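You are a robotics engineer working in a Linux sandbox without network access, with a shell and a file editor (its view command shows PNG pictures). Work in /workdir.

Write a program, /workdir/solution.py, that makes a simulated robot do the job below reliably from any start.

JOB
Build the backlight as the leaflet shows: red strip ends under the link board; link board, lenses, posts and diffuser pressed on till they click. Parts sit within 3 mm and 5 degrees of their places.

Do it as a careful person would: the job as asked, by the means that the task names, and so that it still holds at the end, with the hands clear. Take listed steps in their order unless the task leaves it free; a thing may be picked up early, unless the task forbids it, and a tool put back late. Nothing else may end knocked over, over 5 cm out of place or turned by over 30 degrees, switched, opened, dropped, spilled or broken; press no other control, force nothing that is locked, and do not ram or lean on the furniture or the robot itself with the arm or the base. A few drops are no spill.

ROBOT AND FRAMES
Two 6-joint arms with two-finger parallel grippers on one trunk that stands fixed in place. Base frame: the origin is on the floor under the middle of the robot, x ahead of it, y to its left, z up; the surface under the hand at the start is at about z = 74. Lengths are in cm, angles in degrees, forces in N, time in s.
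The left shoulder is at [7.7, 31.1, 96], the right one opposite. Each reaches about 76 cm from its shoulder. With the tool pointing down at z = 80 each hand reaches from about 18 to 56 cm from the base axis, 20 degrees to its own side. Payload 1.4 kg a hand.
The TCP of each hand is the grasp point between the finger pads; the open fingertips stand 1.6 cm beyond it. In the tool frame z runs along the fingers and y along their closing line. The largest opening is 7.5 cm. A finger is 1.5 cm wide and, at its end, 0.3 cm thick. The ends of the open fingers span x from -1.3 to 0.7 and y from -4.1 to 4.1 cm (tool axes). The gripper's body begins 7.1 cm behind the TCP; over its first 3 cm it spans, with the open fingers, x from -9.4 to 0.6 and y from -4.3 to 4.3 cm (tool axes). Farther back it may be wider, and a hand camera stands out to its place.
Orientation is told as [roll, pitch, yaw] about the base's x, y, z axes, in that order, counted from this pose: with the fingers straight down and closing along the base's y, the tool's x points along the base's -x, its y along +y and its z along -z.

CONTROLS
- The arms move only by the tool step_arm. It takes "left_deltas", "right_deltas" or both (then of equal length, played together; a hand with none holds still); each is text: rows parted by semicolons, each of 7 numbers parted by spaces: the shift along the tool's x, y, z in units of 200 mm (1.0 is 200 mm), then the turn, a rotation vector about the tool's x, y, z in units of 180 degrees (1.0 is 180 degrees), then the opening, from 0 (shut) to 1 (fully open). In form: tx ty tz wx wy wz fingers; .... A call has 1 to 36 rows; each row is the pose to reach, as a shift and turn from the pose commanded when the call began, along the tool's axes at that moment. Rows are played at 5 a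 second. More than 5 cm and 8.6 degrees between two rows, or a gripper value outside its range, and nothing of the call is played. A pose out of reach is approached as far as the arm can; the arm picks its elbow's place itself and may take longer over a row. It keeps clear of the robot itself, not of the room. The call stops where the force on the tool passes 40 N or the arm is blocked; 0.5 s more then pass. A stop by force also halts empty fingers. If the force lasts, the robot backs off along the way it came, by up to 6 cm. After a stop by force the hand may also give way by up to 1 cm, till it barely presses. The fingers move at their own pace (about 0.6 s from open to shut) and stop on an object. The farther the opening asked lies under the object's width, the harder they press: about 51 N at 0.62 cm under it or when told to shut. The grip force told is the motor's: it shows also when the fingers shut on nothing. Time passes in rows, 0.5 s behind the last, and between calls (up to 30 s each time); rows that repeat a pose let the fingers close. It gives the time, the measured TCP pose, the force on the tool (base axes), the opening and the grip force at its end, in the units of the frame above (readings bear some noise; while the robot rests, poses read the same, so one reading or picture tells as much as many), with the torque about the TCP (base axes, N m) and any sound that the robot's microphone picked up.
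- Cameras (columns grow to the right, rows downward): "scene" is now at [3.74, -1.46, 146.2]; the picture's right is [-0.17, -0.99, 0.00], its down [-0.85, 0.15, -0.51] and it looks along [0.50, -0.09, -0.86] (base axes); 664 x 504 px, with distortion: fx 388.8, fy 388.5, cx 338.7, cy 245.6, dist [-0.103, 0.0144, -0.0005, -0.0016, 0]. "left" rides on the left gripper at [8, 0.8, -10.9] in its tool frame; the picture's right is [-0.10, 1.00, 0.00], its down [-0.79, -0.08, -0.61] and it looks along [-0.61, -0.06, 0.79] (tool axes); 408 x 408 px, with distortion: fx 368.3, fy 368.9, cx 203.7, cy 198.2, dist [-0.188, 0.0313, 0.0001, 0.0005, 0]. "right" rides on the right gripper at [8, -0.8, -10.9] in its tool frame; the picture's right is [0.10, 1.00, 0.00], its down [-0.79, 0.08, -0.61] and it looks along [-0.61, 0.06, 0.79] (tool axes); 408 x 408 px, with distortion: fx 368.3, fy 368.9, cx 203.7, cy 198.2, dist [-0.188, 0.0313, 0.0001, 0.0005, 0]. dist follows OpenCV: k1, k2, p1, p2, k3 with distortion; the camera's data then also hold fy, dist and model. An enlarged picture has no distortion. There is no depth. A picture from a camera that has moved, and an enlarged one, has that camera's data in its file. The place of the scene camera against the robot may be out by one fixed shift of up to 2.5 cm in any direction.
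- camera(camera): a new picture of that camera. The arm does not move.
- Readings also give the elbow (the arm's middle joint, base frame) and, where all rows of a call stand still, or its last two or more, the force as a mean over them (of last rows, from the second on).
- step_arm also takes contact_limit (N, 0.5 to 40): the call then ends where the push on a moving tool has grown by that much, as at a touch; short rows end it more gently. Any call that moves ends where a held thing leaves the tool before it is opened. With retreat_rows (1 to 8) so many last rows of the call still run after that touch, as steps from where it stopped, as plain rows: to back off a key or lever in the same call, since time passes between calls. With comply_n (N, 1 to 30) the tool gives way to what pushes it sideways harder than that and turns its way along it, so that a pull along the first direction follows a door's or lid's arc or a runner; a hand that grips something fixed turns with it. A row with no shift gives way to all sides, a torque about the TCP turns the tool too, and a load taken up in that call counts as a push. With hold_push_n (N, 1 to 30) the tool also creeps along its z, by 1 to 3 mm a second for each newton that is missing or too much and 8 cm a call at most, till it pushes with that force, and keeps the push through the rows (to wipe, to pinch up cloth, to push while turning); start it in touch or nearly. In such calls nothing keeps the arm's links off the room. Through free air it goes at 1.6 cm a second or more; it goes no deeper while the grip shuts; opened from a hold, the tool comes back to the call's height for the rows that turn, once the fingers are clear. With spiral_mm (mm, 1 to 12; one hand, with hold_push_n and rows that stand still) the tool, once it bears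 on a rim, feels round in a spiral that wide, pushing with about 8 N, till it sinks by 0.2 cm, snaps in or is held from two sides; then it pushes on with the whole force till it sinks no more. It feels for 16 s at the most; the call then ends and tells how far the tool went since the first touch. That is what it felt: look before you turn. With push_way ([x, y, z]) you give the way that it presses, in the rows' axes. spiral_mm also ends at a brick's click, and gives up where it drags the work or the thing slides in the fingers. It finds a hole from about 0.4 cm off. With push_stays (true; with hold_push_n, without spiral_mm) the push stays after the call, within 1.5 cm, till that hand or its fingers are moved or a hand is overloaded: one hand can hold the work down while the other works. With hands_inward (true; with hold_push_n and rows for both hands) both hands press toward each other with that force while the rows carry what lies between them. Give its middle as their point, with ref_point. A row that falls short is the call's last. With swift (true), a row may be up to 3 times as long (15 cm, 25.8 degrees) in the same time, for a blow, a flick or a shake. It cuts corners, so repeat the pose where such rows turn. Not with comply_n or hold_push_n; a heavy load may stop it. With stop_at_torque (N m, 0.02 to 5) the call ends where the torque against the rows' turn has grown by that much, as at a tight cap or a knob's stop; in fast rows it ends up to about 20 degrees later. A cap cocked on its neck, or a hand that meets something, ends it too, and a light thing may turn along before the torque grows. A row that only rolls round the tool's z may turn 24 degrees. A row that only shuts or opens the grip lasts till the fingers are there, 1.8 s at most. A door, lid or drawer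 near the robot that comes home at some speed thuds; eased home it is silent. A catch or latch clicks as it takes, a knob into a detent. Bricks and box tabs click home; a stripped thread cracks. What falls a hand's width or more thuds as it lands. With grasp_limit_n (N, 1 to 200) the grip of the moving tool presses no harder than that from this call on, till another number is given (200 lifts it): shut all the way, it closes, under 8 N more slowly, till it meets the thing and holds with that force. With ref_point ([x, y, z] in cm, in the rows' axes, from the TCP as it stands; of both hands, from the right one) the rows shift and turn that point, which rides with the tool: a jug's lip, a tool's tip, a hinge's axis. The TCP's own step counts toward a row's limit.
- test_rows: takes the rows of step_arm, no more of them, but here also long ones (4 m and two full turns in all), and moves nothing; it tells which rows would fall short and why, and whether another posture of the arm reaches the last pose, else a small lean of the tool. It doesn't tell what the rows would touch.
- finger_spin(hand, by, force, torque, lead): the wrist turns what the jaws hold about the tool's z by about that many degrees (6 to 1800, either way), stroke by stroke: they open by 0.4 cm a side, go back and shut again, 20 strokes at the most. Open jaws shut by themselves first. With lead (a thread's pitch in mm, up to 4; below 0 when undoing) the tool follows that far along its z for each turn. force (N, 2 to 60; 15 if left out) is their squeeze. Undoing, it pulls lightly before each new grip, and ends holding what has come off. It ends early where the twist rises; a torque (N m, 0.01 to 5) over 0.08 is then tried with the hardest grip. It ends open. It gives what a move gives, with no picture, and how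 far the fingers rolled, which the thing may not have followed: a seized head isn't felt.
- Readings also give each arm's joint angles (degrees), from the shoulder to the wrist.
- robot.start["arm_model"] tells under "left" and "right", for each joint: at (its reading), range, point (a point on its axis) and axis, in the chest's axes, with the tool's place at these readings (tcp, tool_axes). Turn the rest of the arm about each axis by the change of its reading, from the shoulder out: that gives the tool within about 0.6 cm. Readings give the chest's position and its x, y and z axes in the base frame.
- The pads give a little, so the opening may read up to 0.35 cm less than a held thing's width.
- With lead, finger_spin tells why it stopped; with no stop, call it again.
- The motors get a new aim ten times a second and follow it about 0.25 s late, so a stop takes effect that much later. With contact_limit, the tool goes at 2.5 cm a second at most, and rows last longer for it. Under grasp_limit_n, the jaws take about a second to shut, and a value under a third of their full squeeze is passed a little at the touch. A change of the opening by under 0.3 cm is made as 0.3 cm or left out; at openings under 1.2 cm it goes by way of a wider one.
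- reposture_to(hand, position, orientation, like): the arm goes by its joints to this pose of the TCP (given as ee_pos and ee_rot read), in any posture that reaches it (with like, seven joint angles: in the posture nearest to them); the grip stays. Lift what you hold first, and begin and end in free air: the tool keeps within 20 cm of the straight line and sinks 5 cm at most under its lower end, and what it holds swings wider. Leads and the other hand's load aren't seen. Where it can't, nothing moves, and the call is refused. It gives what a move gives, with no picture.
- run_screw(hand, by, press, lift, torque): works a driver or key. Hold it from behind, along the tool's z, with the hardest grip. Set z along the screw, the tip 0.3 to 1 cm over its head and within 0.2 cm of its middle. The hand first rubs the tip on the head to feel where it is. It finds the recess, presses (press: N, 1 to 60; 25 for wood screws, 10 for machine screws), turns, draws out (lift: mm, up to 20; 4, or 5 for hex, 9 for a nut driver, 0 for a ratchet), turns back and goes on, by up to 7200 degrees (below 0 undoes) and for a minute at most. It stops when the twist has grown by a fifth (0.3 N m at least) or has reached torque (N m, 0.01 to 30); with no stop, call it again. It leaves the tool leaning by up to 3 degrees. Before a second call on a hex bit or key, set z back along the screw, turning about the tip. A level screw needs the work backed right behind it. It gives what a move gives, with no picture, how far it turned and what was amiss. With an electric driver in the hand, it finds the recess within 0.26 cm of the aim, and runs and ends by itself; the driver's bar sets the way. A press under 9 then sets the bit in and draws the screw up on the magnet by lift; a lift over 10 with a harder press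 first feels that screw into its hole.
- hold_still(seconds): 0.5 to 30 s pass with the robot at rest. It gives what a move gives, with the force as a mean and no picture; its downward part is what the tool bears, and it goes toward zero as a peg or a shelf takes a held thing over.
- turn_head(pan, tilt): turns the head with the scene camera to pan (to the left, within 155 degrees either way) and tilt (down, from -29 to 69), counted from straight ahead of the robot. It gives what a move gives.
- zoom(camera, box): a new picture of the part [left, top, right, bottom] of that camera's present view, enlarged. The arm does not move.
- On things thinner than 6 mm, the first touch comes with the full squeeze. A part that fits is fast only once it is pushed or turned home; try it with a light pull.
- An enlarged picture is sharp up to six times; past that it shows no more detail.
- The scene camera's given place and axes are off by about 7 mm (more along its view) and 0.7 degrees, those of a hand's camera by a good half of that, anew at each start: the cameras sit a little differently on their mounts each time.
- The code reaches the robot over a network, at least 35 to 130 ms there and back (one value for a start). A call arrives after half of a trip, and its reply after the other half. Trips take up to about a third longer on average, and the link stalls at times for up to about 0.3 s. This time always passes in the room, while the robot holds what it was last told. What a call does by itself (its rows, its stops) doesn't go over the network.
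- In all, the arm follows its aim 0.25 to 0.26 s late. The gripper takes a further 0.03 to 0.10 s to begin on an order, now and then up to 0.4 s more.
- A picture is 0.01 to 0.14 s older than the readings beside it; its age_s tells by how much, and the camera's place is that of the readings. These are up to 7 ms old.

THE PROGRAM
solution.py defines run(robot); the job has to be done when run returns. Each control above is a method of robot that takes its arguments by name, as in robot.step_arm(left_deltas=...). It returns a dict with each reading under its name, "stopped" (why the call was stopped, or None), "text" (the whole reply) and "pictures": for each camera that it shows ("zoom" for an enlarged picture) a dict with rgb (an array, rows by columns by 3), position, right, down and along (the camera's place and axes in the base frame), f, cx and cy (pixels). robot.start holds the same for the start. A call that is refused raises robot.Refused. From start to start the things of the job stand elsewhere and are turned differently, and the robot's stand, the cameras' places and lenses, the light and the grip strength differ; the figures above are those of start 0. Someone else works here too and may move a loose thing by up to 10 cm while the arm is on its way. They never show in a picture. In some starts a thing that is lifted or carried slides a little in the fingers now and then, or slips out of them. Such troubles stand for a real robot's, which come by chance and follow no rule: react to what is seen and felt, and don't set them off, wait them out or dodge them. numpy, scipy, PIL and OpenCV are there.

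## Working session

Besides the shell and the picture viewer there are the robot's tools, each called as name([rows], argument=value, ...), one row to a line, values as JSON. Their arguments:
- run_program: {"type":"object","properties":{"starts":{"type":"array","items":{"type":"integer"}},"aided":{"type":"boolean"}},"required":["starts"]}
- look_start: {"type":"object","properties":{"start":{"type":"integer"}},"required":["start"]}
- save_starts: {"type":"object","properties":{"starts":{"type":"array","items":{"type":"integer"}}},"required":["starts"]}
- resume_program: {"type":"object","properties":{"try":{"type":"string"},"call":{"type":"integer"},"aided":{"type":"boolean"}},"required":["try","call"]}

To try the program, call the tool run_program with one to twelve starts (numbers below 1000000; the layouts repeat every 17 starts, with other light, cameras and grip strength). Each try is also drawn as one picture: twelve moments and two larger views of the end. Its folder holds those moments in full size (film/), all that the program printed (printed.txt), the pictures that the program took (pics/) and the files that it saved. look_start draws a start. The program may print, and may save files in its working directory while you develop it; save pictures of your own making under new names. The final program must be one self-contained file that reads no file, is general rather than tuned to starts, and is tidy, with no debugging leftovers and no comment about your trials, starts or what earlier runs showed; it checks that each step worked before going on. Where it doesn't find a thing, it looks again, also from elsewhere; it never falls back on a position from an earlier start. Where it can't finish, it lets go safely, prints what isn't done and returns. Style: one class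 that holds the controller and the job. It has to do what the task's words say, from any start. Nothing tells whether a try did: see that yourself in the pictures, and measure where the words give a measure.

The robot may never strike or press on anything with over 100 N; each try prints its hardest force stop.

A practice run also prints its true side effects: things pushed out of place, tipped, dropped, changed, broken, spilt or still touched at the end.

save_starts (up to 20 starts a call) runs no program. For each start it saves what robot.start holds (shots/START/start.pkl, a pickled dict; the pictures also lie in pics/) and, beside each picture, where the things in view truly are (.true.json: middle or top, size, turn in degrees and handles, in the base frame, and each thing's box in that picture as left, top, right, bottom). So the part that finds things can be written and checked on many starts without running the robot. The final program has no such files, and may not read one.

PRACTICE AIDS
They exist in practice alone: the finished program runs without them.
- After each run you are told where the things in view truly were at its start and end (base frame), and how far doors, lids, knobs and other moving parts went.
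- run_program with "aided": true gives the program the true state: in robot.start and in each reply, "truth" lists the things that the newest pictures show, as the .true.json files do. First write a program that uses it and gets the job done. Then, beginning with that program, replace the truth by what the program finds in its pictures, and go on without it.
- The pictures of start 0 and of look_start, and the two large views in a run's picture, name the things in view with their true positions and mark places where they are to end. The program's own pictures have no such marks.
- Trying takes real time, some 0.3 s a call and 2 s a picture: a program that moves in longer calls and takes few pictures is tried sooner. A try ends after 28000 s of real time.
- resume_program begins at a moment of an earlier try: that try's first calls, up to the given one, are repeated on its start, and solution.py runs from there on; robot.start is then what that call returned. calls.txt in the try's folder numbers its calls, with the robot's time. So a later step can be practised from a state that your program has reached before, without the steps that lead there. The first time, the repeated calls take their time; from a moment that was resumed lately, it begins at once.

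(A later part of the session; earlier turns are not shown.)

View /workdir/runs/034_start124/film.png

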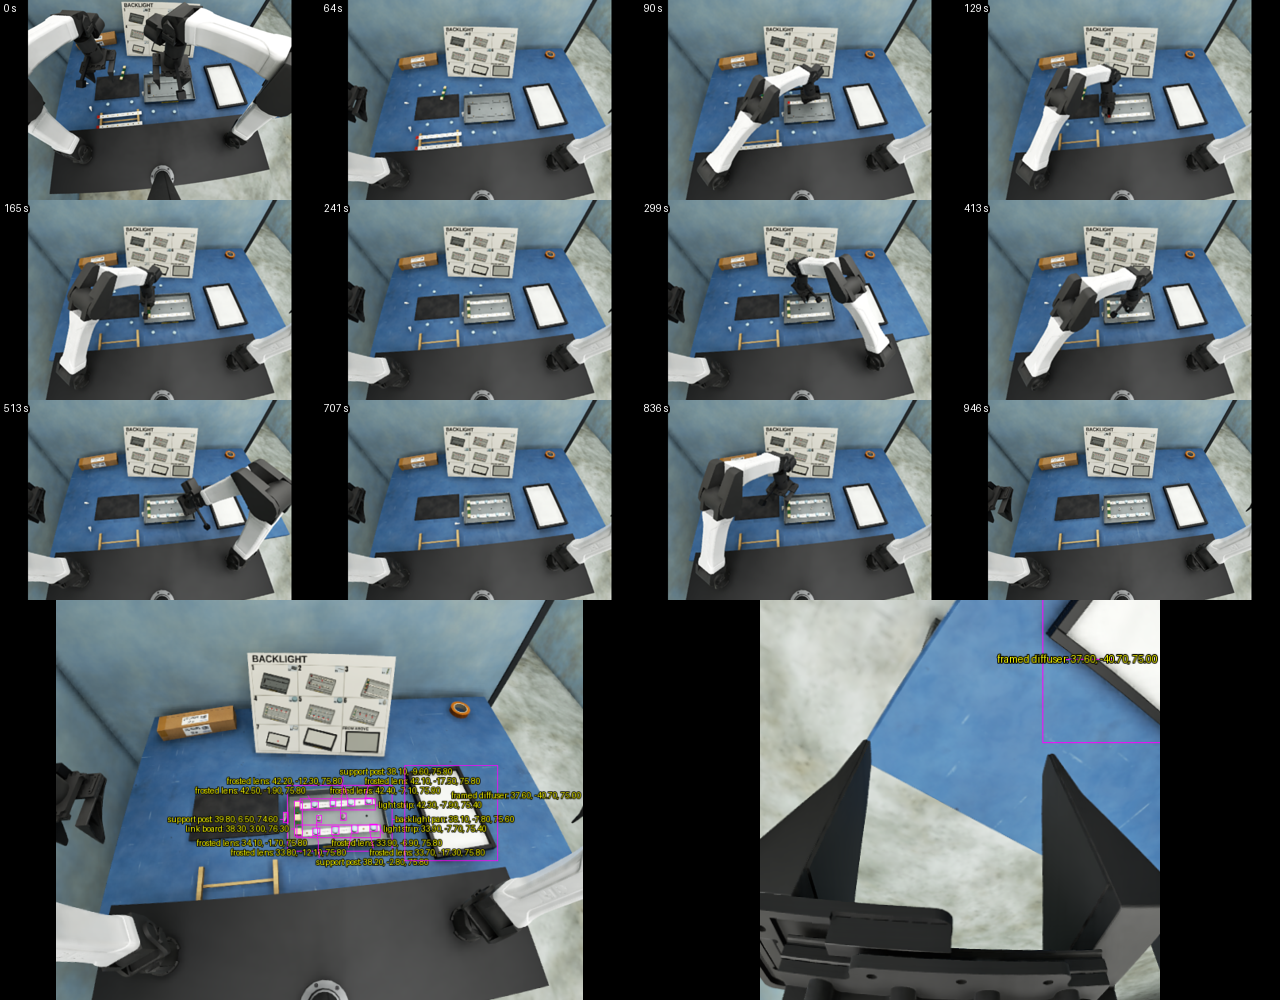

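```bash
cd /workdir; ls runs/034_start124 runs/034_start124/film; cat runs/034_start124/printed.txt; sed -n 420,900p solution.py
```

```text
runs/034_start124:
calls.txt
film
film.png
pics
printed.txt
solution.py

runs/034_start124/film:
00_0s.png
01_64s.png
02_90s.png
03_129s.png
04_165s.png
05_241s.png
06_299s.png
07_413s.png
08_513s.png
09_707s.png
10_836s.png
11_946s.png
 176 s  the left arm stopped: stopped in row 4 (left hand): the arm was blocked (hand on something outside); the commanded pose is now the measured one
 177 s  the board did not click
 528 s  the post does not lie as it did
 805 s  no post can be reached
 813 s  no post can be reached
 822 s  no post can be reached
 836 s  no post can be reached
 843 s  no post can be reached
 852 s  no post can be reached
 859 s  no post can be reached
 873 s  no post can be reached
 882 s  no post can be reached
 889 s  no post can be reached
 896 s  no post can be reached
 911 s  no post can be reached
 918 s  no post can be reached
 933 s  no post can be reached
 937 s  gave up on a post
 946 s  not done: post, diffuser, the diffuser's click
    return Record(twist=twist, information=information, pull=(information + prior) @ twist, count=len(found),
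                  share=np.average(found, weights=line.weight), surprise=twist @ prior @ twist)


def balanced(picture):
    """A picture's colours, scaled so that the blue table always looks the same."""
    red, green, blue = picture.rgb[::4, ::4].reshape(-1, 3).T
    table = (blue > 1.22 * green) & (green > 1.3 * red) & (blue > 70)
    if table.mean() < 0.04:
        return picture.rgb
    colour = np.median([red[table], green[table], blue[table]], axis=1)
    return picture.rgb * np.float32(110 / colour[1] * ((0.64, 1, 1.39) / (colour / colour[1])) ** 0.6)


def from_above(pictures, camera, low, high, cell):
    """Pictures of one camera, redrawn as if it looked straight down: a plan of the table between two corners."""
    axes = np.diag([1.0, -1.0, -1.0])
    size = np.ceil((np.array(high) - low) / cell).astype(int)
    columns, rows = np.meshgrid(np.arange(size[0]), np.arange(size[1]))
    spots = np.dstack(np.broadcast_arrays(low[0] + cell * columns, high[1] - cell * rows, TABLE))
    rays, knots = carry(inverse(camera), spots[::4, ::4]), np.dstack([columns, rows]) / 4
    rgb, total = np.zeros((*size[::-1], 3), np.float32), np.zeros(size[::-1], np.float32)
    for picture in pictures:
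        pixels = sample(project(picture, rays).astype(np.float32), knots)
        weight = np.clip(np.minimum(pixels, picture.size - 1 - pixels).min(axis=-1), 0, 30).astype(np.float32)
        weight[-4:] = weight[:, -4:] = 0
        rgb += sample(balanced(picture), pixels) * weight[..., None]
        total += weight
    x, y, z = camera[:3, 3]
    plan = prepare({"rgb": rgb / np.maximum(total, 1e-6)[..., None], "position": (x, y, z), "right": X, "down": -Y,
                    "along": -Z, "f": (z - TABLE) / cell, "cx": (x - low[0]) / cell, "cy": (high[1] - y) / cell})
    plan.turned, plan.cell = pose(axes=camera[:3, :3].T @ axes), cell
    plan.seen &= total > 5
    return plan


def colours(rgb):
    """Masks of the colours that tell the things apart, in a balanced picture."""
    red, green, blue = np.moveaxis(cv2.GaussianBlur(rgb, (0, 0), 0.8) + 1, -1, 0)
    warm, cool = red / green, blue / green
    plain = (abs(warm - 0.95) < 0.2) & (abs(cool - 1.04) < 0.13)
    return {"blue": (cool > 1.24) & (warm < 0.8), "plain": plain, "light": (red > 70) & (cool < 1.19),
            "white": plain & (green > 180), "dark": (green > 8) & (green < 90) & (cool < 1.2) & (abs(warm - 1) < 0.25),
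            "red": warm > 2, "green": (warm < 0.75) & (cool < 0.9), "wood": (warm > 1.04) & (warm < 1.5) & (cool < 0.8)}


def table_top(plan):
    """The pixels of a plan that show bare table, and those within the table's outline."""
    blue = cv2.morphologyEx(np.uint8(colours(plan.rgb)["blue"] & plan.seen), cv2.MORPH_OPEN, disc(9))
    rims = cv2.findContours(blue, cv2.RETR_EXTERNAL, cv2.CHAIN_APPROX_SIMPLE)[0]
    rims = [rim for rim in rims if cv2.contourArea(rim) * plan.cell ** 2 > 300]
    if not rims:
        raise RuntimeError("the table is not in view")
    return blue > 0, cv2.fillConvexPoly(np.zeros_like(blue), cv2.convexHull(np.vstack(rims)), 1) > 0


def pattern_peaks(masks, seen, cell, pattern, step, count):
    """Best places of a pattern of coloured rectangles in a plan that may show only part of it: score, pixel, yaw."""
    reach = max(np.hypot(max(map(abs, xs)), max(map(abs, ys))) for _, boxes in pattern for xs, ys in boxes) + 1.5
    coarse = max(1, round(reach / 40 / cell))
    half = int(reach / cell / coarse)
    xs, ys = np.meshgrid(*[np.arange(-half, half + 1) * cell * coarse] * 2)
    *layers, seen = [cv2.blur(np.float32(mask), (coarse, coarse), anchor=(0, 0))[::coarse, ::coarse]
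                     for mask in [masks[colour] for colour, _ in pattern] + [seen]]

    def mean(layer, weights):
        return cv2.filter2D(layer, -1, np.float32(weights / weights.sum()), borderType=cv2.BORDER_CONSTANT)

    best, yaws = np.zeros((2, *seen.shape))
    for yaw in np.arange(0, 360 if pattern[-1][0] == "red" else 180, step):
        along, across, _ = np.moveaxis(np.dstack([xs, -ys, 0 * xs]) @ spin(yaw * Z), -1, 0)
        score = 1
        for layer, (_, boxes) in zip(layers, pattern):
            out = np.min([np.maximum(np.maximum(a - along, along - b), np.maximum(c - across, across - d))
                          for (a, b), (c, d) in boxes], axis=0)
            core, ring = np.clip(0.5 - out / cell / coarse, 0, 1), (out > 0.5) & (out < 1.5)
            contrast = (mean(layer, core) - 0.8 * mean(layer, ring)) / np.maximum(0.15 + 0.85 * mean(seen, core), 0.5)
            score = score * np.maximum(contrast, 0) ** (1 / len(pattern))
        yaws[score > best] = yaw
        best = np.maximum(best, score)
    for _ in range(count):
        _, score, _, spot = cv2.minMaxLoc(best)
        yield score, (np.array(spot) + 0.5) * coarse - 0.5, yaws[spot[::-1]]
        cv2.circle(best, spot, int(max(2.5, 0.3 * reach) / cell / coarse), 0, -1)


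# ---------------------------------------------------------------- the parts
# Every part has its origin under its middle. The pan's socket is at its -x
# end and its label on its -y side; a strip's red end is at its -x end.

TABLE = 74.0
PAN_FLOOR, PAN_TOP, RIB_TOP, SOCKET_TOP = 0.45, 3.2, 1.08, 1.81
RIB_Y, SOCKET_X, SOCKET_Y = 4.2, -10.8, 1.7
STRIP_PINS, POST_PINS, LEDS = (-8.5, 7.0), (-5.0, 1.8, 8.6), (-6.0, -0.8, 4.4, 9.6)
STRIP_TOP, MAT_TOP = 0.18, 0.6
COVER_SPOTS = [(0, 0, 3.55), (0, 8.3, 4.45), (0, -8.3, 4.45), (13.3, 0, 4.45), (-13.3, 0, 4.45)]
PLATE_FRONT, PLATE_SIDE, PLATE_UNDERSIDE, PLATE_TOP = 16.8, 43.5, 80.1, 86.0    # the arms stand on this plate
LEEWAY = 0.6    # between the plate and a hand in free air
FINGER_TIP = 1.6
PAD = np.array([(0.66, FINGER_TIP), (-0.5, FINGER_TIP), (-2.43, -0.8), (0.68, -0.8)])


def frame_sides(length, width, thickness):
    for side in (1, -1):
        yield span(0, length / 2), (side * (width / 2 - thickness), side * width / 2)
        yield (side * (length / 2 - thickness), side * length / 2), span(0, width / 2)


def hole(x, y, z, radius, shade):
    return cone(x, y, span(z, 0.001), (radius, radius), shade, shortest=0.05)


def pan_shape():
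    solids = [box(span(0, 13.4), span(0, 8.4), (0, PAN_FLOOR)),
              box(span(SOCKET_X, 0.77), span(0, 2.46), (PAN_FLOOR, SOCKET_TOP), DARK)]
    for sides, rim in zip(frame_sides(26.9, 16.91, 0.275), frame_sides(26.9, 16.91, 0.2)):
        wall = box(*sides, (PAN_FLOOR, PAN_TOP - 0.01), DARK, shortest=5, step=0.7)
        wall.edges = wall.edges[(abs(wall.edges[:, :3]) < (13.4, 8.4, 1)).all(axis=1)]
        solids += [wall, box(*rim, (PAN_TOP - 0.01, PAN_TOP), LIGHT, shortest=5, step=0.7)]
    for side in (1, -1):
        solids.append(box((-11.6, 11.2), span(side * RIB_Y, 0.55), (PAN_FLOOR, RIB_TOP)))
        solids += peg(SOCKET_X, side * SOCKET_Y, (SOCKET_TOP, 2.13, 2.32), (0.25, 0.09), YELLOW)
        for x in STRIP_PINS:
            solids += peg(x, side * RIB_Y, (RIB_TOP, 1.44, 1.58), (0.197, 0.093), YELLOW)
    for x in POST_PINS:
        solids += peg(x, 0, (PAN_FLOOR, 0.84, 1.05), (0.276, 0.115), DARK)
    return shape(solids)


def strip_shape():
    return shape([box((-11.52, 11.46), span(0, 0.892), (0, STRIP_TOP), LIGHT, shortest=1, step=0.45),
                  box((-11.49, -10.135), span(0, 0.782), (STRIP_TOP, 0.66), RED)]
                 + [hole(x, 0, STRIP_TOP, 0.285, DARK) for x in STRIP_PINS]
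                 + [piece for x in LEDS for piece in peg(x, 0, (STRIP_TOP, 0.295, 0.465), (0.284, 0.156), YELLOW)])


def board_shape():
    return shape([box(span(0, 0.795), span(0, 5.1), (0, 0.32), GREEN, shortest=1)]
                 + [box(span(0, 0.788), span(y, 0.88), (0.32, 1.07), BEIGE, creases=0.3) for y in (-4.19, 0, 4.19)]
                 + [hole(0, y, 0.32, 0.31, tuple(-part for part in GREEN)) for y in (-SOCKET_Y, SOCKET_Y)])


def lens_shape():
    return shape([cone(0, 0, (0, 0.82), (0.9, 0.9), ANY, creases=1.0, sides=32),
                  cone(0, 0, (0.82, 1.05), (0.87, 0.5), sides=12)])


def post_shape():
    tip = cone(0, 0, (1.2, 2.7), (0.45, 0.15), ANY, step=0.15)
    tip.edges = tip.edges[tip.edges[:, 2] > 1.21]
    return shape([cone(0, 0, (0, 1.2), (0.655, 0.655), ANY, creases=1.0, sides=24, step=0.15), tip])


def diffuser_shape():
    return shape([box(span(0, 12.74), span(0, 7.74), (1.09, 1.1), LIGHT, step=0.7),
                  box(span(0, 13), span(0, 8), (0.9, 1.09))]
                 + [box(xs, ys, (0, 2), DARK, shortest=5, step=0.7) for xs, ys in frame_sides(27.8, 17.8, 1.16)])


def finger_shape(side):
    """One finger, with the origin on the tool's z axis when it is shut."""
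    def ring(z, back, thickness, front=0.67):
        return [(front, 0, z), (front, side * thickness, z), (back, side * 0.6 * thickness, z), (back, 0, z)]
    end = solid(ring(-0.8, -2.43, 0.68), ring(FINGER_TIP, -0.5, 0.27), DARK, step=0.12)
    end.edges = end.edges[end.edges[:, 2] > -0.7]
    return shape([end, solid(ring(-7.5, -8, 3.7, 0.75), ring(-0.7, -2.5, 0.75, 0.75))])


RACK = [(span(-9.6, 0.6), span(0, 5)), (span(9.6, 0.6), span(0, 5)), (span(0, 9), span(0, 0.4))]
SHAPES = {"pan": pan_shape(), "strip": strip_shape(), "board": board_shape(), "lens": lens_shape(),
          "post": post_shape(), "diffuser": diffuser_shape(),
          "mat": shape([box(span(0, 12.5), span(0, 7.5), (0, MAT_TOP), BLACK, shortest=5, step=0.7)]),
          "rack": shape([box(*bar, (0, top), YELLOW, shortest=1.3, step=0.45)
                         for bar, top in zip(RACK, (1.2, 1.2, 0.4))])}
COUNT = {"pan": 1, "diffuser": 1, "mat": 1, "rack": 1, "strip": 2, "board": 1, "lens": 8, "post": 3}
# The larger things as seen from above: at what height, and which colours fill which rectangles.
PATTERNS = {"pan": (2, [("light", [(span(0, 13.2), span(0, 8.2))])]),
            "diffuser": (1.3, [("white", [(span(0, 12.6), span(0, 7.6))])]),
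            "mat": (0.6, [("dark", [(span(0, 12.5), span(0, 7.5))])]),
            "rack": (0.9, [("wood", RACK)]),
            "strip": (0.2, [("white", [((-10, 11.5), span(0, 0.8))]), ("red", [(span(-10.75, 0.6), span(0, 0.7))])]),
            "board": (0.3, [("green", [(span(0, 0.7), span(y, 1.1)) for y in (-2.1, 2.1)])])}
FINGERS = {side: finger_shape(side) for side in (1, -1)}
PALM = shape([box((-9.4, 1.2), span(0, 12), (-10, -6.3))])
GRIPPER = shape([box((-10, 1.2), span(0, 6.4), (-25, -6.6)), box((1, 10), span(0, 3), (-14, -9))])
LIMBS = [shape([box(span(0, 5.5), span(0, 5.5), (-5, length + 5))]) for length in (UPPER_ARM, norm(FOREARM), WRIST)]
PAN_MOUTH = shape([box(span(0, 13.5), span(0, 8.5), (PAN_TOP - 0.01, PAN_TOP))])
SHEET = shape([box(span(0, 12.1), span(0, 7.1), (1.09, 1.1))])    # of the diffuser, less the shade of its frame
PLATE = shape([box((-17, PLATE_FRONT), span(0, PLATE_SIDE), (PLATE_UNDERSIDE, PLATE_TOP))])


def right_way_up(picture, camera, where):
    """Whether a lens shows its dark hole just when its pose says so."""
    face = carry(where, 0.5 * Z) + 0.45 * Z
    rings = face + np.array([0.2, 0.65])[:, None, None] * turns(15)[:, :3, 0]
    inner, outer = np.median(sample(picture.smooth, project(picture, carry(inverse(camera), rings)))[..., 1], axis=1)
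    return abs(where[2, 2]) < 0.8 or (inner < 0.86 * outer) == (where[2, 2] < 0)


def right_way_round(picture, camera, where):
    """Whether a strip shows neither white at its red end nor red elsewhere."""
    points = np.array([[(x, y, 0.66 if x < -10 else STRIP_TOP) for y in (-0.4, 0.4)]
                       for x in (-10.8, *np.arange(-8, 11, 0.6))])
    pixels = project(picture, carry(inverse(camera) @ where, points))
    red, green, _ = np.moveaxis(sample(picture.rgb, pixels) * inside(picture, pixels)[..., None], -1, 0)
    return not (green[0] > np.maximum(0.8 * red[0], 170)).all() and (red[1:] > 2 * green[1:] + 20).sum() < 2


def seats():
    """The leaflet's steps: each part's kind, its place in the pan's frame, and the seat of the part that bears it."""
    def seat(kind, place, bearer=None):
        return Record(kind=kind, local=pose(place), bearer=bearer, thing=None)
    strips = [seat("strip", (0, side * RIB_Y, RIB_TOP)) for side in (1, -1)]
    lenses = [seat("lens", carry(strip.local, (x, 0, STRIP_TOP)), strip) for strip in strips for x in LEDS]
    posts = [seat("post", (x, 0, PAN_FLOOR)) for x in POST_PINS]
    return [*strips, seat("board", (SOCKET_X, 0, SOCKET_TOP)), *lenses, *posts, seat("diffuser", (0, 0, PAN_TOP - 0.9))]


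@functools.lru_cache(maxsize=None)
def turns(step):
    return np.array([pose(axes=spin(degrees * Z)) for degrees in range(0, 360, step)])


SYMMETRY = {"strip": turns(360), "board": turns(180), "diffuser": turns(180), "lens": turns(15), "post": turns(15)}
ROUND = {"lens": (0.9, 0.82, 1.05), "post": (0.65, 1.2, 2.7)}    # radius, height of the cylinder, whole height
# From what tilt a part that is let go falls safely upright, onto its side, or upside down.
SAFE_TILT = {"strip": (45, 0, 0), "board": (42, 15, 0), "diffuser": (5, 0, 0),
             "lens": (36, 14, 14), "post": (24, 13, 0)}
# How high over its seat a part begins to be guided, how high it stays till it is pressed, and how hard that may take.
ENTRY = {"strip": 0.5, "board": 0.5, "lens": 0.28, "post": 0.55, "diffuser": 0.75}
UNPRESSED = {"strip": 0.08, "board": 0.18, "lens": 0.16, "post": 0.16, "diffuser": 0.2}
PUSH = {"strip": 5, "board": 34, "lens": 18, "post": 30, "diffuser": 5}


# ---------------------------------------------------------------- heights

CELL, MAP_CORNER, MAP_SIZE = 0.2, np.array([0.0, -90.0]), np.array([480, 900])


def cell_of(points):
    return np.clip(np.rint((points[..., :2] - MAP_CORNER) / CELL).astype(int), 0, MAP_SIZE - 1)


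def height_at(heights, points):
    cells = cell_of(points)
    return heights[cells[..., 0], cells[..., 1]]


def stamp(heights, body, where, margin=0.1):
    """Raises a map of heights to the top of a shape."""
    for piece in body.solids:
        corners = carry(where, piece.corners)
        low, high = cell_of(corners.min(axis=0) - margin), cell_of(corners.max(axis=0) + margin) + 1
        normals = piece.normals @ where[:3, :3].T
        spots = MAP_CORNER + CELL * np.moveaxis(np.mgrid[low[0]:high[0], low[1]:high[1]], 0, -1)
        room = piece.offsets + normals @ where[:3, 3] + margin * norm(normals[:, :2]) - spots @ normals[:, :2].T
        rise = np.where(abs(normals[:, 2]) < 1e-6, 1e-6, normals[:, 2])
        top = np.minimum((room / rise)[..., rise > 0].min(axis=-1), corners[:, 2].max())
        patch = heights[low[0]:high[0], low[1]:high[1]]
        patch[:] = np.where(top >= (room / rise)[..., rise < 0].max(axis=-1), np.maximum(patch, top), patch)
    return heights


def clearance(heights, tools, points):
    """How far points that ride with each tool pose stay above the heights."""
    spots = carry_each(tools, points)
    return (spots[..., 2] - height_at(heights, spots)).min(axis=-1)


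def beds(kind, places, heights):
    """How high a part would lie at each place, lengthwise along its x; infinite where it would not lie safely."""
    width, length = np.sort(abs(SHAPES[kind].corners[:, :2]).max(axis=0)) + 1.4
    xs = np.arange(-length, length, CELL if kind == "strip" else 0.6)
    under = np.array([height_at(heights, carry_each(places, xs[:, None] * X + y * Y))
                      for y in np.linspace(-width, width, int(2 * width) + 1)])
    level = under.max(axis=(0, 2))
    borne = under > level[:, None] - 0.08
    if kind == "strip":    # it may bridge two edges
        safe = np.all([borne[..., abs(xs - end) < 3].any(axis=2) for end in (-7.3, 7.3)], axis=(0, 1))
    else:
        safe = borne.all(axis=(0, 2)) & (abs(abs(level - TABLE - MAT_TOP / 2) - MAT_TOP / 2) < 0.1)
    return np.where(safe & (level < TABLE + PAN_TOP + 0.2), level, np.inf)


def settle(body, where, heights, balance=0):
    """Lowers a shape onto the heights and lets it tip; its weight acts at its middle, or that far along its x."""
    for _ in range(3):
        middle = carry(where, body.middle)
        points = carry(where, body.points) - middle
        needs = height_at(heights, middle + points) - points[:, 2]
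        level, *slope = linprog((1, *(balance * where[:2, 0])), -np.c_[np.ones(len(points)), points[:, :2]], -needs,
                                bounds=[(None, None), (-0.3, 0.3), (-0.3, 0.3)]).x
        axes = swing(Z, np.array([-slope[0], -slope[1], 1])) @ where[:3, :3]
        where = pose((*middle[:2], level) - axes @ body.middle, axes)
        if norm(slope) < 0.15:
            break
    return where


# ---------------------------------------------------------------- grasps

@functools.lru_cache(maxsize=None)
def finger_points(opening, closed=None):
    """Points round both fingers, with room to spare that grows away from their tips."""
    points = []
    for step, back in enumerate(np.arange(0, 8.8, 0.3)):
        spare, whole_ring = 0.1 * back, step < 3 or step % 4 == 0
        outer = opening / 2 + np.interp(back, (0, 2.4, 8.7), (0.35, 0.85, 3.0)) + spare
        points += [(x, side * y, FINGER_TIP - back) for side in (1, -1)
                   for x in np.linspace(0.67 + spare, -0.5 - 0.8 * back - spare, 2 + 2 * whole_ring)
                   for y in np.linspace((closed or opening) / 2 + 0.15, outer, 2 + whole_ring)]
    return np.array(points)


def face_points(xs, ys, z):
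    """Points on a rectangle; along its rim they lie so close that no thin wall gets between them."""
    columns, rows = (enumerate(np.linspace(a, b, int((b - a) / 0.45) + 2)) for a, b in (xs, ys))
    return [(x, y, z) for (i, x), (j, y) in itertools.product(columns, rows)
            if x in xs or y in ys or i % 4 == j % 4 == 0]


BODY_POINTS = np.array([*face_points((-10, 1.2), (-5, 5), -6.6), *face_points((2, 9.8), (-2.8, 2.8), -9.2),
                        *itertools.product((2, 6, 9.8), np.linspace(-2.8, 2.8, 5), (-12.8,)),
                        *itertools.product((-10, -4, 1.2), (-6.4, 0, 6.4), (-10, -13, -16, -19, -22))])
HEEL = np.linspace((-10.3, -5, -5.9), (-10.3, 5, -5.9), 24)    # the body's lowest edge when it leans back, with room
SIGHT_LINE = np.linspace((0.7, 0, 1), (8, 0, -10.9), 45)    # from the fingertips to the hand's camera


def hand_points(opening, closed=None):
    return np.vstack([finger_points(opening, closed), BODY_POINTS])


def overreach(tools, points, margin=0.0):
    """How far ahead each tool pose must move for the points that ride with it to clear the plate and the shoulders."""
    x, y, z = np.moveaxis(carry_each(tools, points), -1, 0)
    rear = points[:, 2] < -9    # these lie well outside the camera and the wrist
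    spare, headroom = np.where(rear, -0.2, 0.9), np.where(rear, -1.5, 1.2)
    plate = (abs(y) < PLATE_SIDE + 1) & (z > PLATE_UNDERSIDE) & (z < PLATE_TOP + headroom)
    shoulders = 6 + np.sqrt(np.maximum((7.2 + spare) ** 2 - (abs(y) - 30) ** 2, 0))
    return np.maximum(np.where(plate, PLATE_FRONT + spare, shoulders * (z < 100)) + margin - x, 0).max(axis=-1)


def skirting(tools, points, margin=LEEWAY):
    """A row of tool poses, moved ahead round the plate; the ends no farther than they must."""
    shifts, wide = overreach(tools, points, LEEWAY), overreach(tools, points, margin)
    shifts[1:-1] = np.max([wide[:-2], wide[1:-1], wide[2:]], axis=0)
    return shifted(tools, shifts[:, None] * X)


def cramp(hand, tool, force):
    """A cost for pressing down in a pose, high where the soft arm must aim into the plate, past a limit or far off."""
    joints = solve_joints(hand, tool)
    bent = bends(hand, joints, force)
    aims = joints + np.outer((0.5, 1), bent)
    short = overreach(np.array([forward(hand, aim) for aim in aims]), hand_points(2.5)).max()
    return min(20 * short, 12 + 3 * short) + 3 * max(-joint_margin(aims).min(), 0) + 2 * max(abs(bent).max() - 13, 0)


def leaning_pad(lean):
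    """A tool that closes along y and leans about it, with the lowest part of its pads at the origin."""
    axes = spin(-lean * Y) @ DOWN
    mix = np.stack(np.meshgrid(np.linspace(0, 1, 41), np.linspace(0, 1, 41)), -1).reshape(-1, 2, 1)
    flat = ((PAD[0] + mix[:, 0] * (PAD[1] - PAD[0])) * (1 - mix[:, 1])
            + (PAD[3] + mix[:, 0] * (PAD[2] - PAD[3])) * mix[:, 1])
    spots = np.insert(flat, 1, 0, axis=1) @ axes.T
    lowest = spots[:, 2].min()
    return pose((-np.average(spots[:, 0], weights=np.maximum(lowest + 0.5 - spots[:, 2], 0)), 0, -lowest), axes)


LEANING_PADS = np.array([leaning_pad(lean) for lean in range(-48, 79, 6)])


def handles(kind, where):
    """Where a part can be pinched, in its own frame.

    Each handle is the point for the lowest part of the pads, the closing line, the way
    up, the width, how far above the point the pads may stay, and a cost.
    """
    up = where[2, :3]
    if kind in ROUND:
        radius, height, whole = ROUND[kind]
        level = unit(np.cross(up, Z) + 1e-6 * X)
        if abs(up[2]) > 0.7:
            point, up = (0.17 * Z, Z) if up[2] > 0 else ((height + 0.05) * Z, -Z)
            return [(point, spin(degrees * Z) @ level, up, 2 * radius, 0.22, 0) for degrees in range(0, 180, 15)]
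        side = np.cross(Z, level)
        return [(height / 2 * Z - (radius - 0.17) * up, level, up, 2 * radius, 0.18, 0),
                (whole / 2 * Z - (radius - 0.17) * side, Z, side, whole, 0.1, 5)]
    if kind == "strip":
        return ([((x, 0, -0.37), Y, Z, 1.8, 0.4, (x / 4) ** 2) for x in np.arange(-7.5, 8, 1.5)]
                + [((-10.76, y, 0.27), X, Z, 1.28, 0.06, 8 + 4 * abs(y)) for y in (0, -0.35, 0.35)])
    if kind == "board":
        side = X * np.sign(up[0] + 1e-6)
        return [handle for y in (0, -4.18, 4.18) for handle in
                [((0, y, 0.15), X, Z, 1.6, 0.25, abs(y)), ((0, y, 0.55) - 0.6 * side, Z, side, 1.1, 0.25, 2 + abs(y))]
                + [((x, y, 0.4), Y, Z, 1.72, 0.12, 3 + abs(y) + 4 * abs(x)) for x in (0, -0.35, 0.35)]]
    return ([((x, y, 1.25), Y, Z, 1.16, 0.2, abs(x) / 3) for x in (0, -4, 4, -8, 8) for y in (-8.32, 8.32)]
            + [((x, y, 1.25), X, Z, 1.16, 0.2, 2 + abs(y) / 3) for y in (0, -4, 4) for x in (-13.32, 13.32)])


def grasps(kind, where, heights):
    """All tool poses that can pinch a part among the heights round it."""
    found, all_heights = [], stamp(heights.copy(), SHAPES[kind], where)
    for point, line, up, width, slack, cost in handles(kind, where):
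        slant = abs(where[2, :3] @ line)
        if slant > 0.3:
            continue
        tools = np.concatenate([where @ pose(point, np.array([np.cross(way, up), way, up]).T) @ LEANING_PADS
                                for way in (line, -line)])
        tools = tools[(tools[:, 2, 2] < -0.6) & (clearance(all_heights, tools, BODY_POINTS) > 0.3)]
        for extra, aside, squeeze in ((1.4, 0, 0), (0.8, 0, 1), (0.45, 0, 3), (0.6, 0.3, 6), (0.6, -0.3, 6)):
            moved = shifted(tools, aside * where[:3, :3] @ np.cross(line, up))
            rises = np.maximum(0.02 - clearance(heights, moved, finger_points(width + extra, width)), 0)
            fits = rises <= slack
            found += [Record(hold=inverse(where) @ shifted(tool, rise * Z), width=width, opening=width + extra,
                             cost=cost + squeeze + 3 * rise + 6 * slant, thin=rise > 0.25)
                      for tool, rise in zip(moved[fits], rises[fits])]
            tools = tools[~fits]
    return found


def poises(kind, hold, opening):
    """Ways to set a held part down at the origin, lengthwise along x: the tool's pose, the pose at rest, a cost."""
    body, found = SHAPES[kind], []
    for lean in range(-36, 49, 6):
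        leaning = pose(axes=spin(-lean * Y) @ DOWN) @ inverse(hold)
        up = leaning[2, :3]
        stable = [Z, unit(up * (1, kind in ROUND, 0) + 1e-6 * X), -Z]
        for flips, (way, limit) in enumerate(zip(stable, SAFE_TILT[kind])):
            part = pose(axes=spin(np.clip(90 - angle(leaning[:3, :3] @ way, Y), -12, 12) * X)) @ leaning
            tilt = angle(part[2, :3], way)
            if tilt >= limit:
                continue
            corners = carry(part, body.corners)
            foot = corners[corners[:, 2].argmin()]
            rest = pose(foot, swing(part[:3, :3] @ way, Z)) @ pose(-foot) @ part
            lowest = min(foot[2], carry(part @ hold, hand_points(opening))[:, 2].min() - 0.03)
            rest[2, 3] += lowest - carry(rest, body.corners)[:, 2].min()
            middle = carry(rest, body.middle)
            fall = carry(part, body.middle)[2] - middle[2]
            if fall < 0.75:
                lengthwise = heading(rest[:3, int(kind == "board")])
                origin = pose(axes=spin(-lengthwise * Z)) @ pose((-middle[0], -middle[1], -lowest))
                found.append(Record(tool=origin @ part @ hold, rest=origin @ rest, flips=flips,
                                    cost=16 * flips + 3 * (tilt / limit) ** 2 + 6 * max(fall, 0)))
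    return sorted(found, key=lambda poise: poise.cost)


def strain(hand, joints, tools):
    """A cost for each posture: infinite out of reach, high near a joint's limit or at a steep lean."""
    margin = joint_margin(joints)
    cost = (np.degrees(np.arccos(np.clip(-tools[..., 2, 2], -1, 1))) / 22) ** 2 + (joints[..., 5] / 90) ** 2
    cost += 12 / np.maximum(margin + 1, 0.1) + (np.maximum(joints[..., 0] - 50, 0) / 12) ** 2
    cost += (np.maximum(58 - joints[..., 2], 0) / 18) ** 2    # a stretched arm is hard to set finely
    cost += (np.maximum(joints[..., 2] - 148, 0) / 3) ** 2    # a folded one comes near itself
    return np.where((margin > 1.5) & (joints[..., 0] < 75) & (SIDE[hand] * tools[..., 1, 3] < 24), cost, np.inf)


# ---------------------------------------------------------------- the robot

FULL_OPENING = 7.5
# A joint truly stands off its reading by an offset, by flex under weight, by backlash, and by a drifting rest.
JOINT_ERROR_MEAN = np.array([[0] * 6, [0, 0.05, 0.05, 0.38, 0.2, 0], [0.13, 0.04, 0, 0.02, 0.05, 0.06], [0] * 6])
JOINT_ERROR_SPREAD = np.array([[0.7, 0.7, 0.9, 1.7, 1.4, 2.0], [0.01, 0.03, 0.08, 0.2, 0.5, 0.3],
                               [0.06, 0.03, 0.03, 0.04, 0.05, 0.06], [0.08, 0.06, 0.06, 0.12, 0.12, 0.15]])
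BASE_SPREAD = np.array([0.9, 0.4, 0.5, 0.2, 0.6, 0.1])
# Doubts, as spreads of a pose: of a loose part that is not quite where it was, and of a held one.
ASTRAY = np.array([0.6, 0.6, 0.25, 6, 6, 10])
CREPT, SLID = np.array([0.03, 0.01, 0.03, 0.2, 0.6, 0.2]), np.array([0.35, 0.03, 0.35, 2, 10, 2])
PLAY = np.array([0.05, 0.025, 0, 0, 0, 0.1])    # of a strip on its pins, and of the lenses on it
DETOUR, DRAG = 8, 5.0    # cost of setting a part down on its way; length of a drag
PARKED = {"left": pose((26, 43, 100), DOWN), "right": pose((18, -55, 100), spin(-60 * Z) @ DOWN)}
ASIDE = {"left": np.array([38, 30, 92.0]), "right": np.array([36, -50, 92.0])}    # where a hand waits with a part
CLEAR_SPOT = np.array([38.0, 0.0, 0.0])    # a path that would meet a tall thing is bent toward this spot
CRUISE, APPROACH = TABLE + 6, 4.6          # lowest height on the way across; height of the first look over a goal
FARTHEST = 81.0                            # no hand gets to a part that lies farther ahead
STRETCHED = 32                             # angle of the elbow under which the arm follows badly
HOVER = 0.55                               # height over its entry at which a part is lined up
SIGHT = np.array([-0.45, 0.0, 0.89])       # tool axes: where a hand camera sees well, just ahead of the fingers
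MISHAPS = (RuntimeError, ValueError, IndexError, cv2.error)    # a failed check, or a picture that allows no fit
TILES = [[u, v, u + 224, v + 170] for v in (100, 250) for u in (30, 235, 440)]    # of the scene camera's view
```

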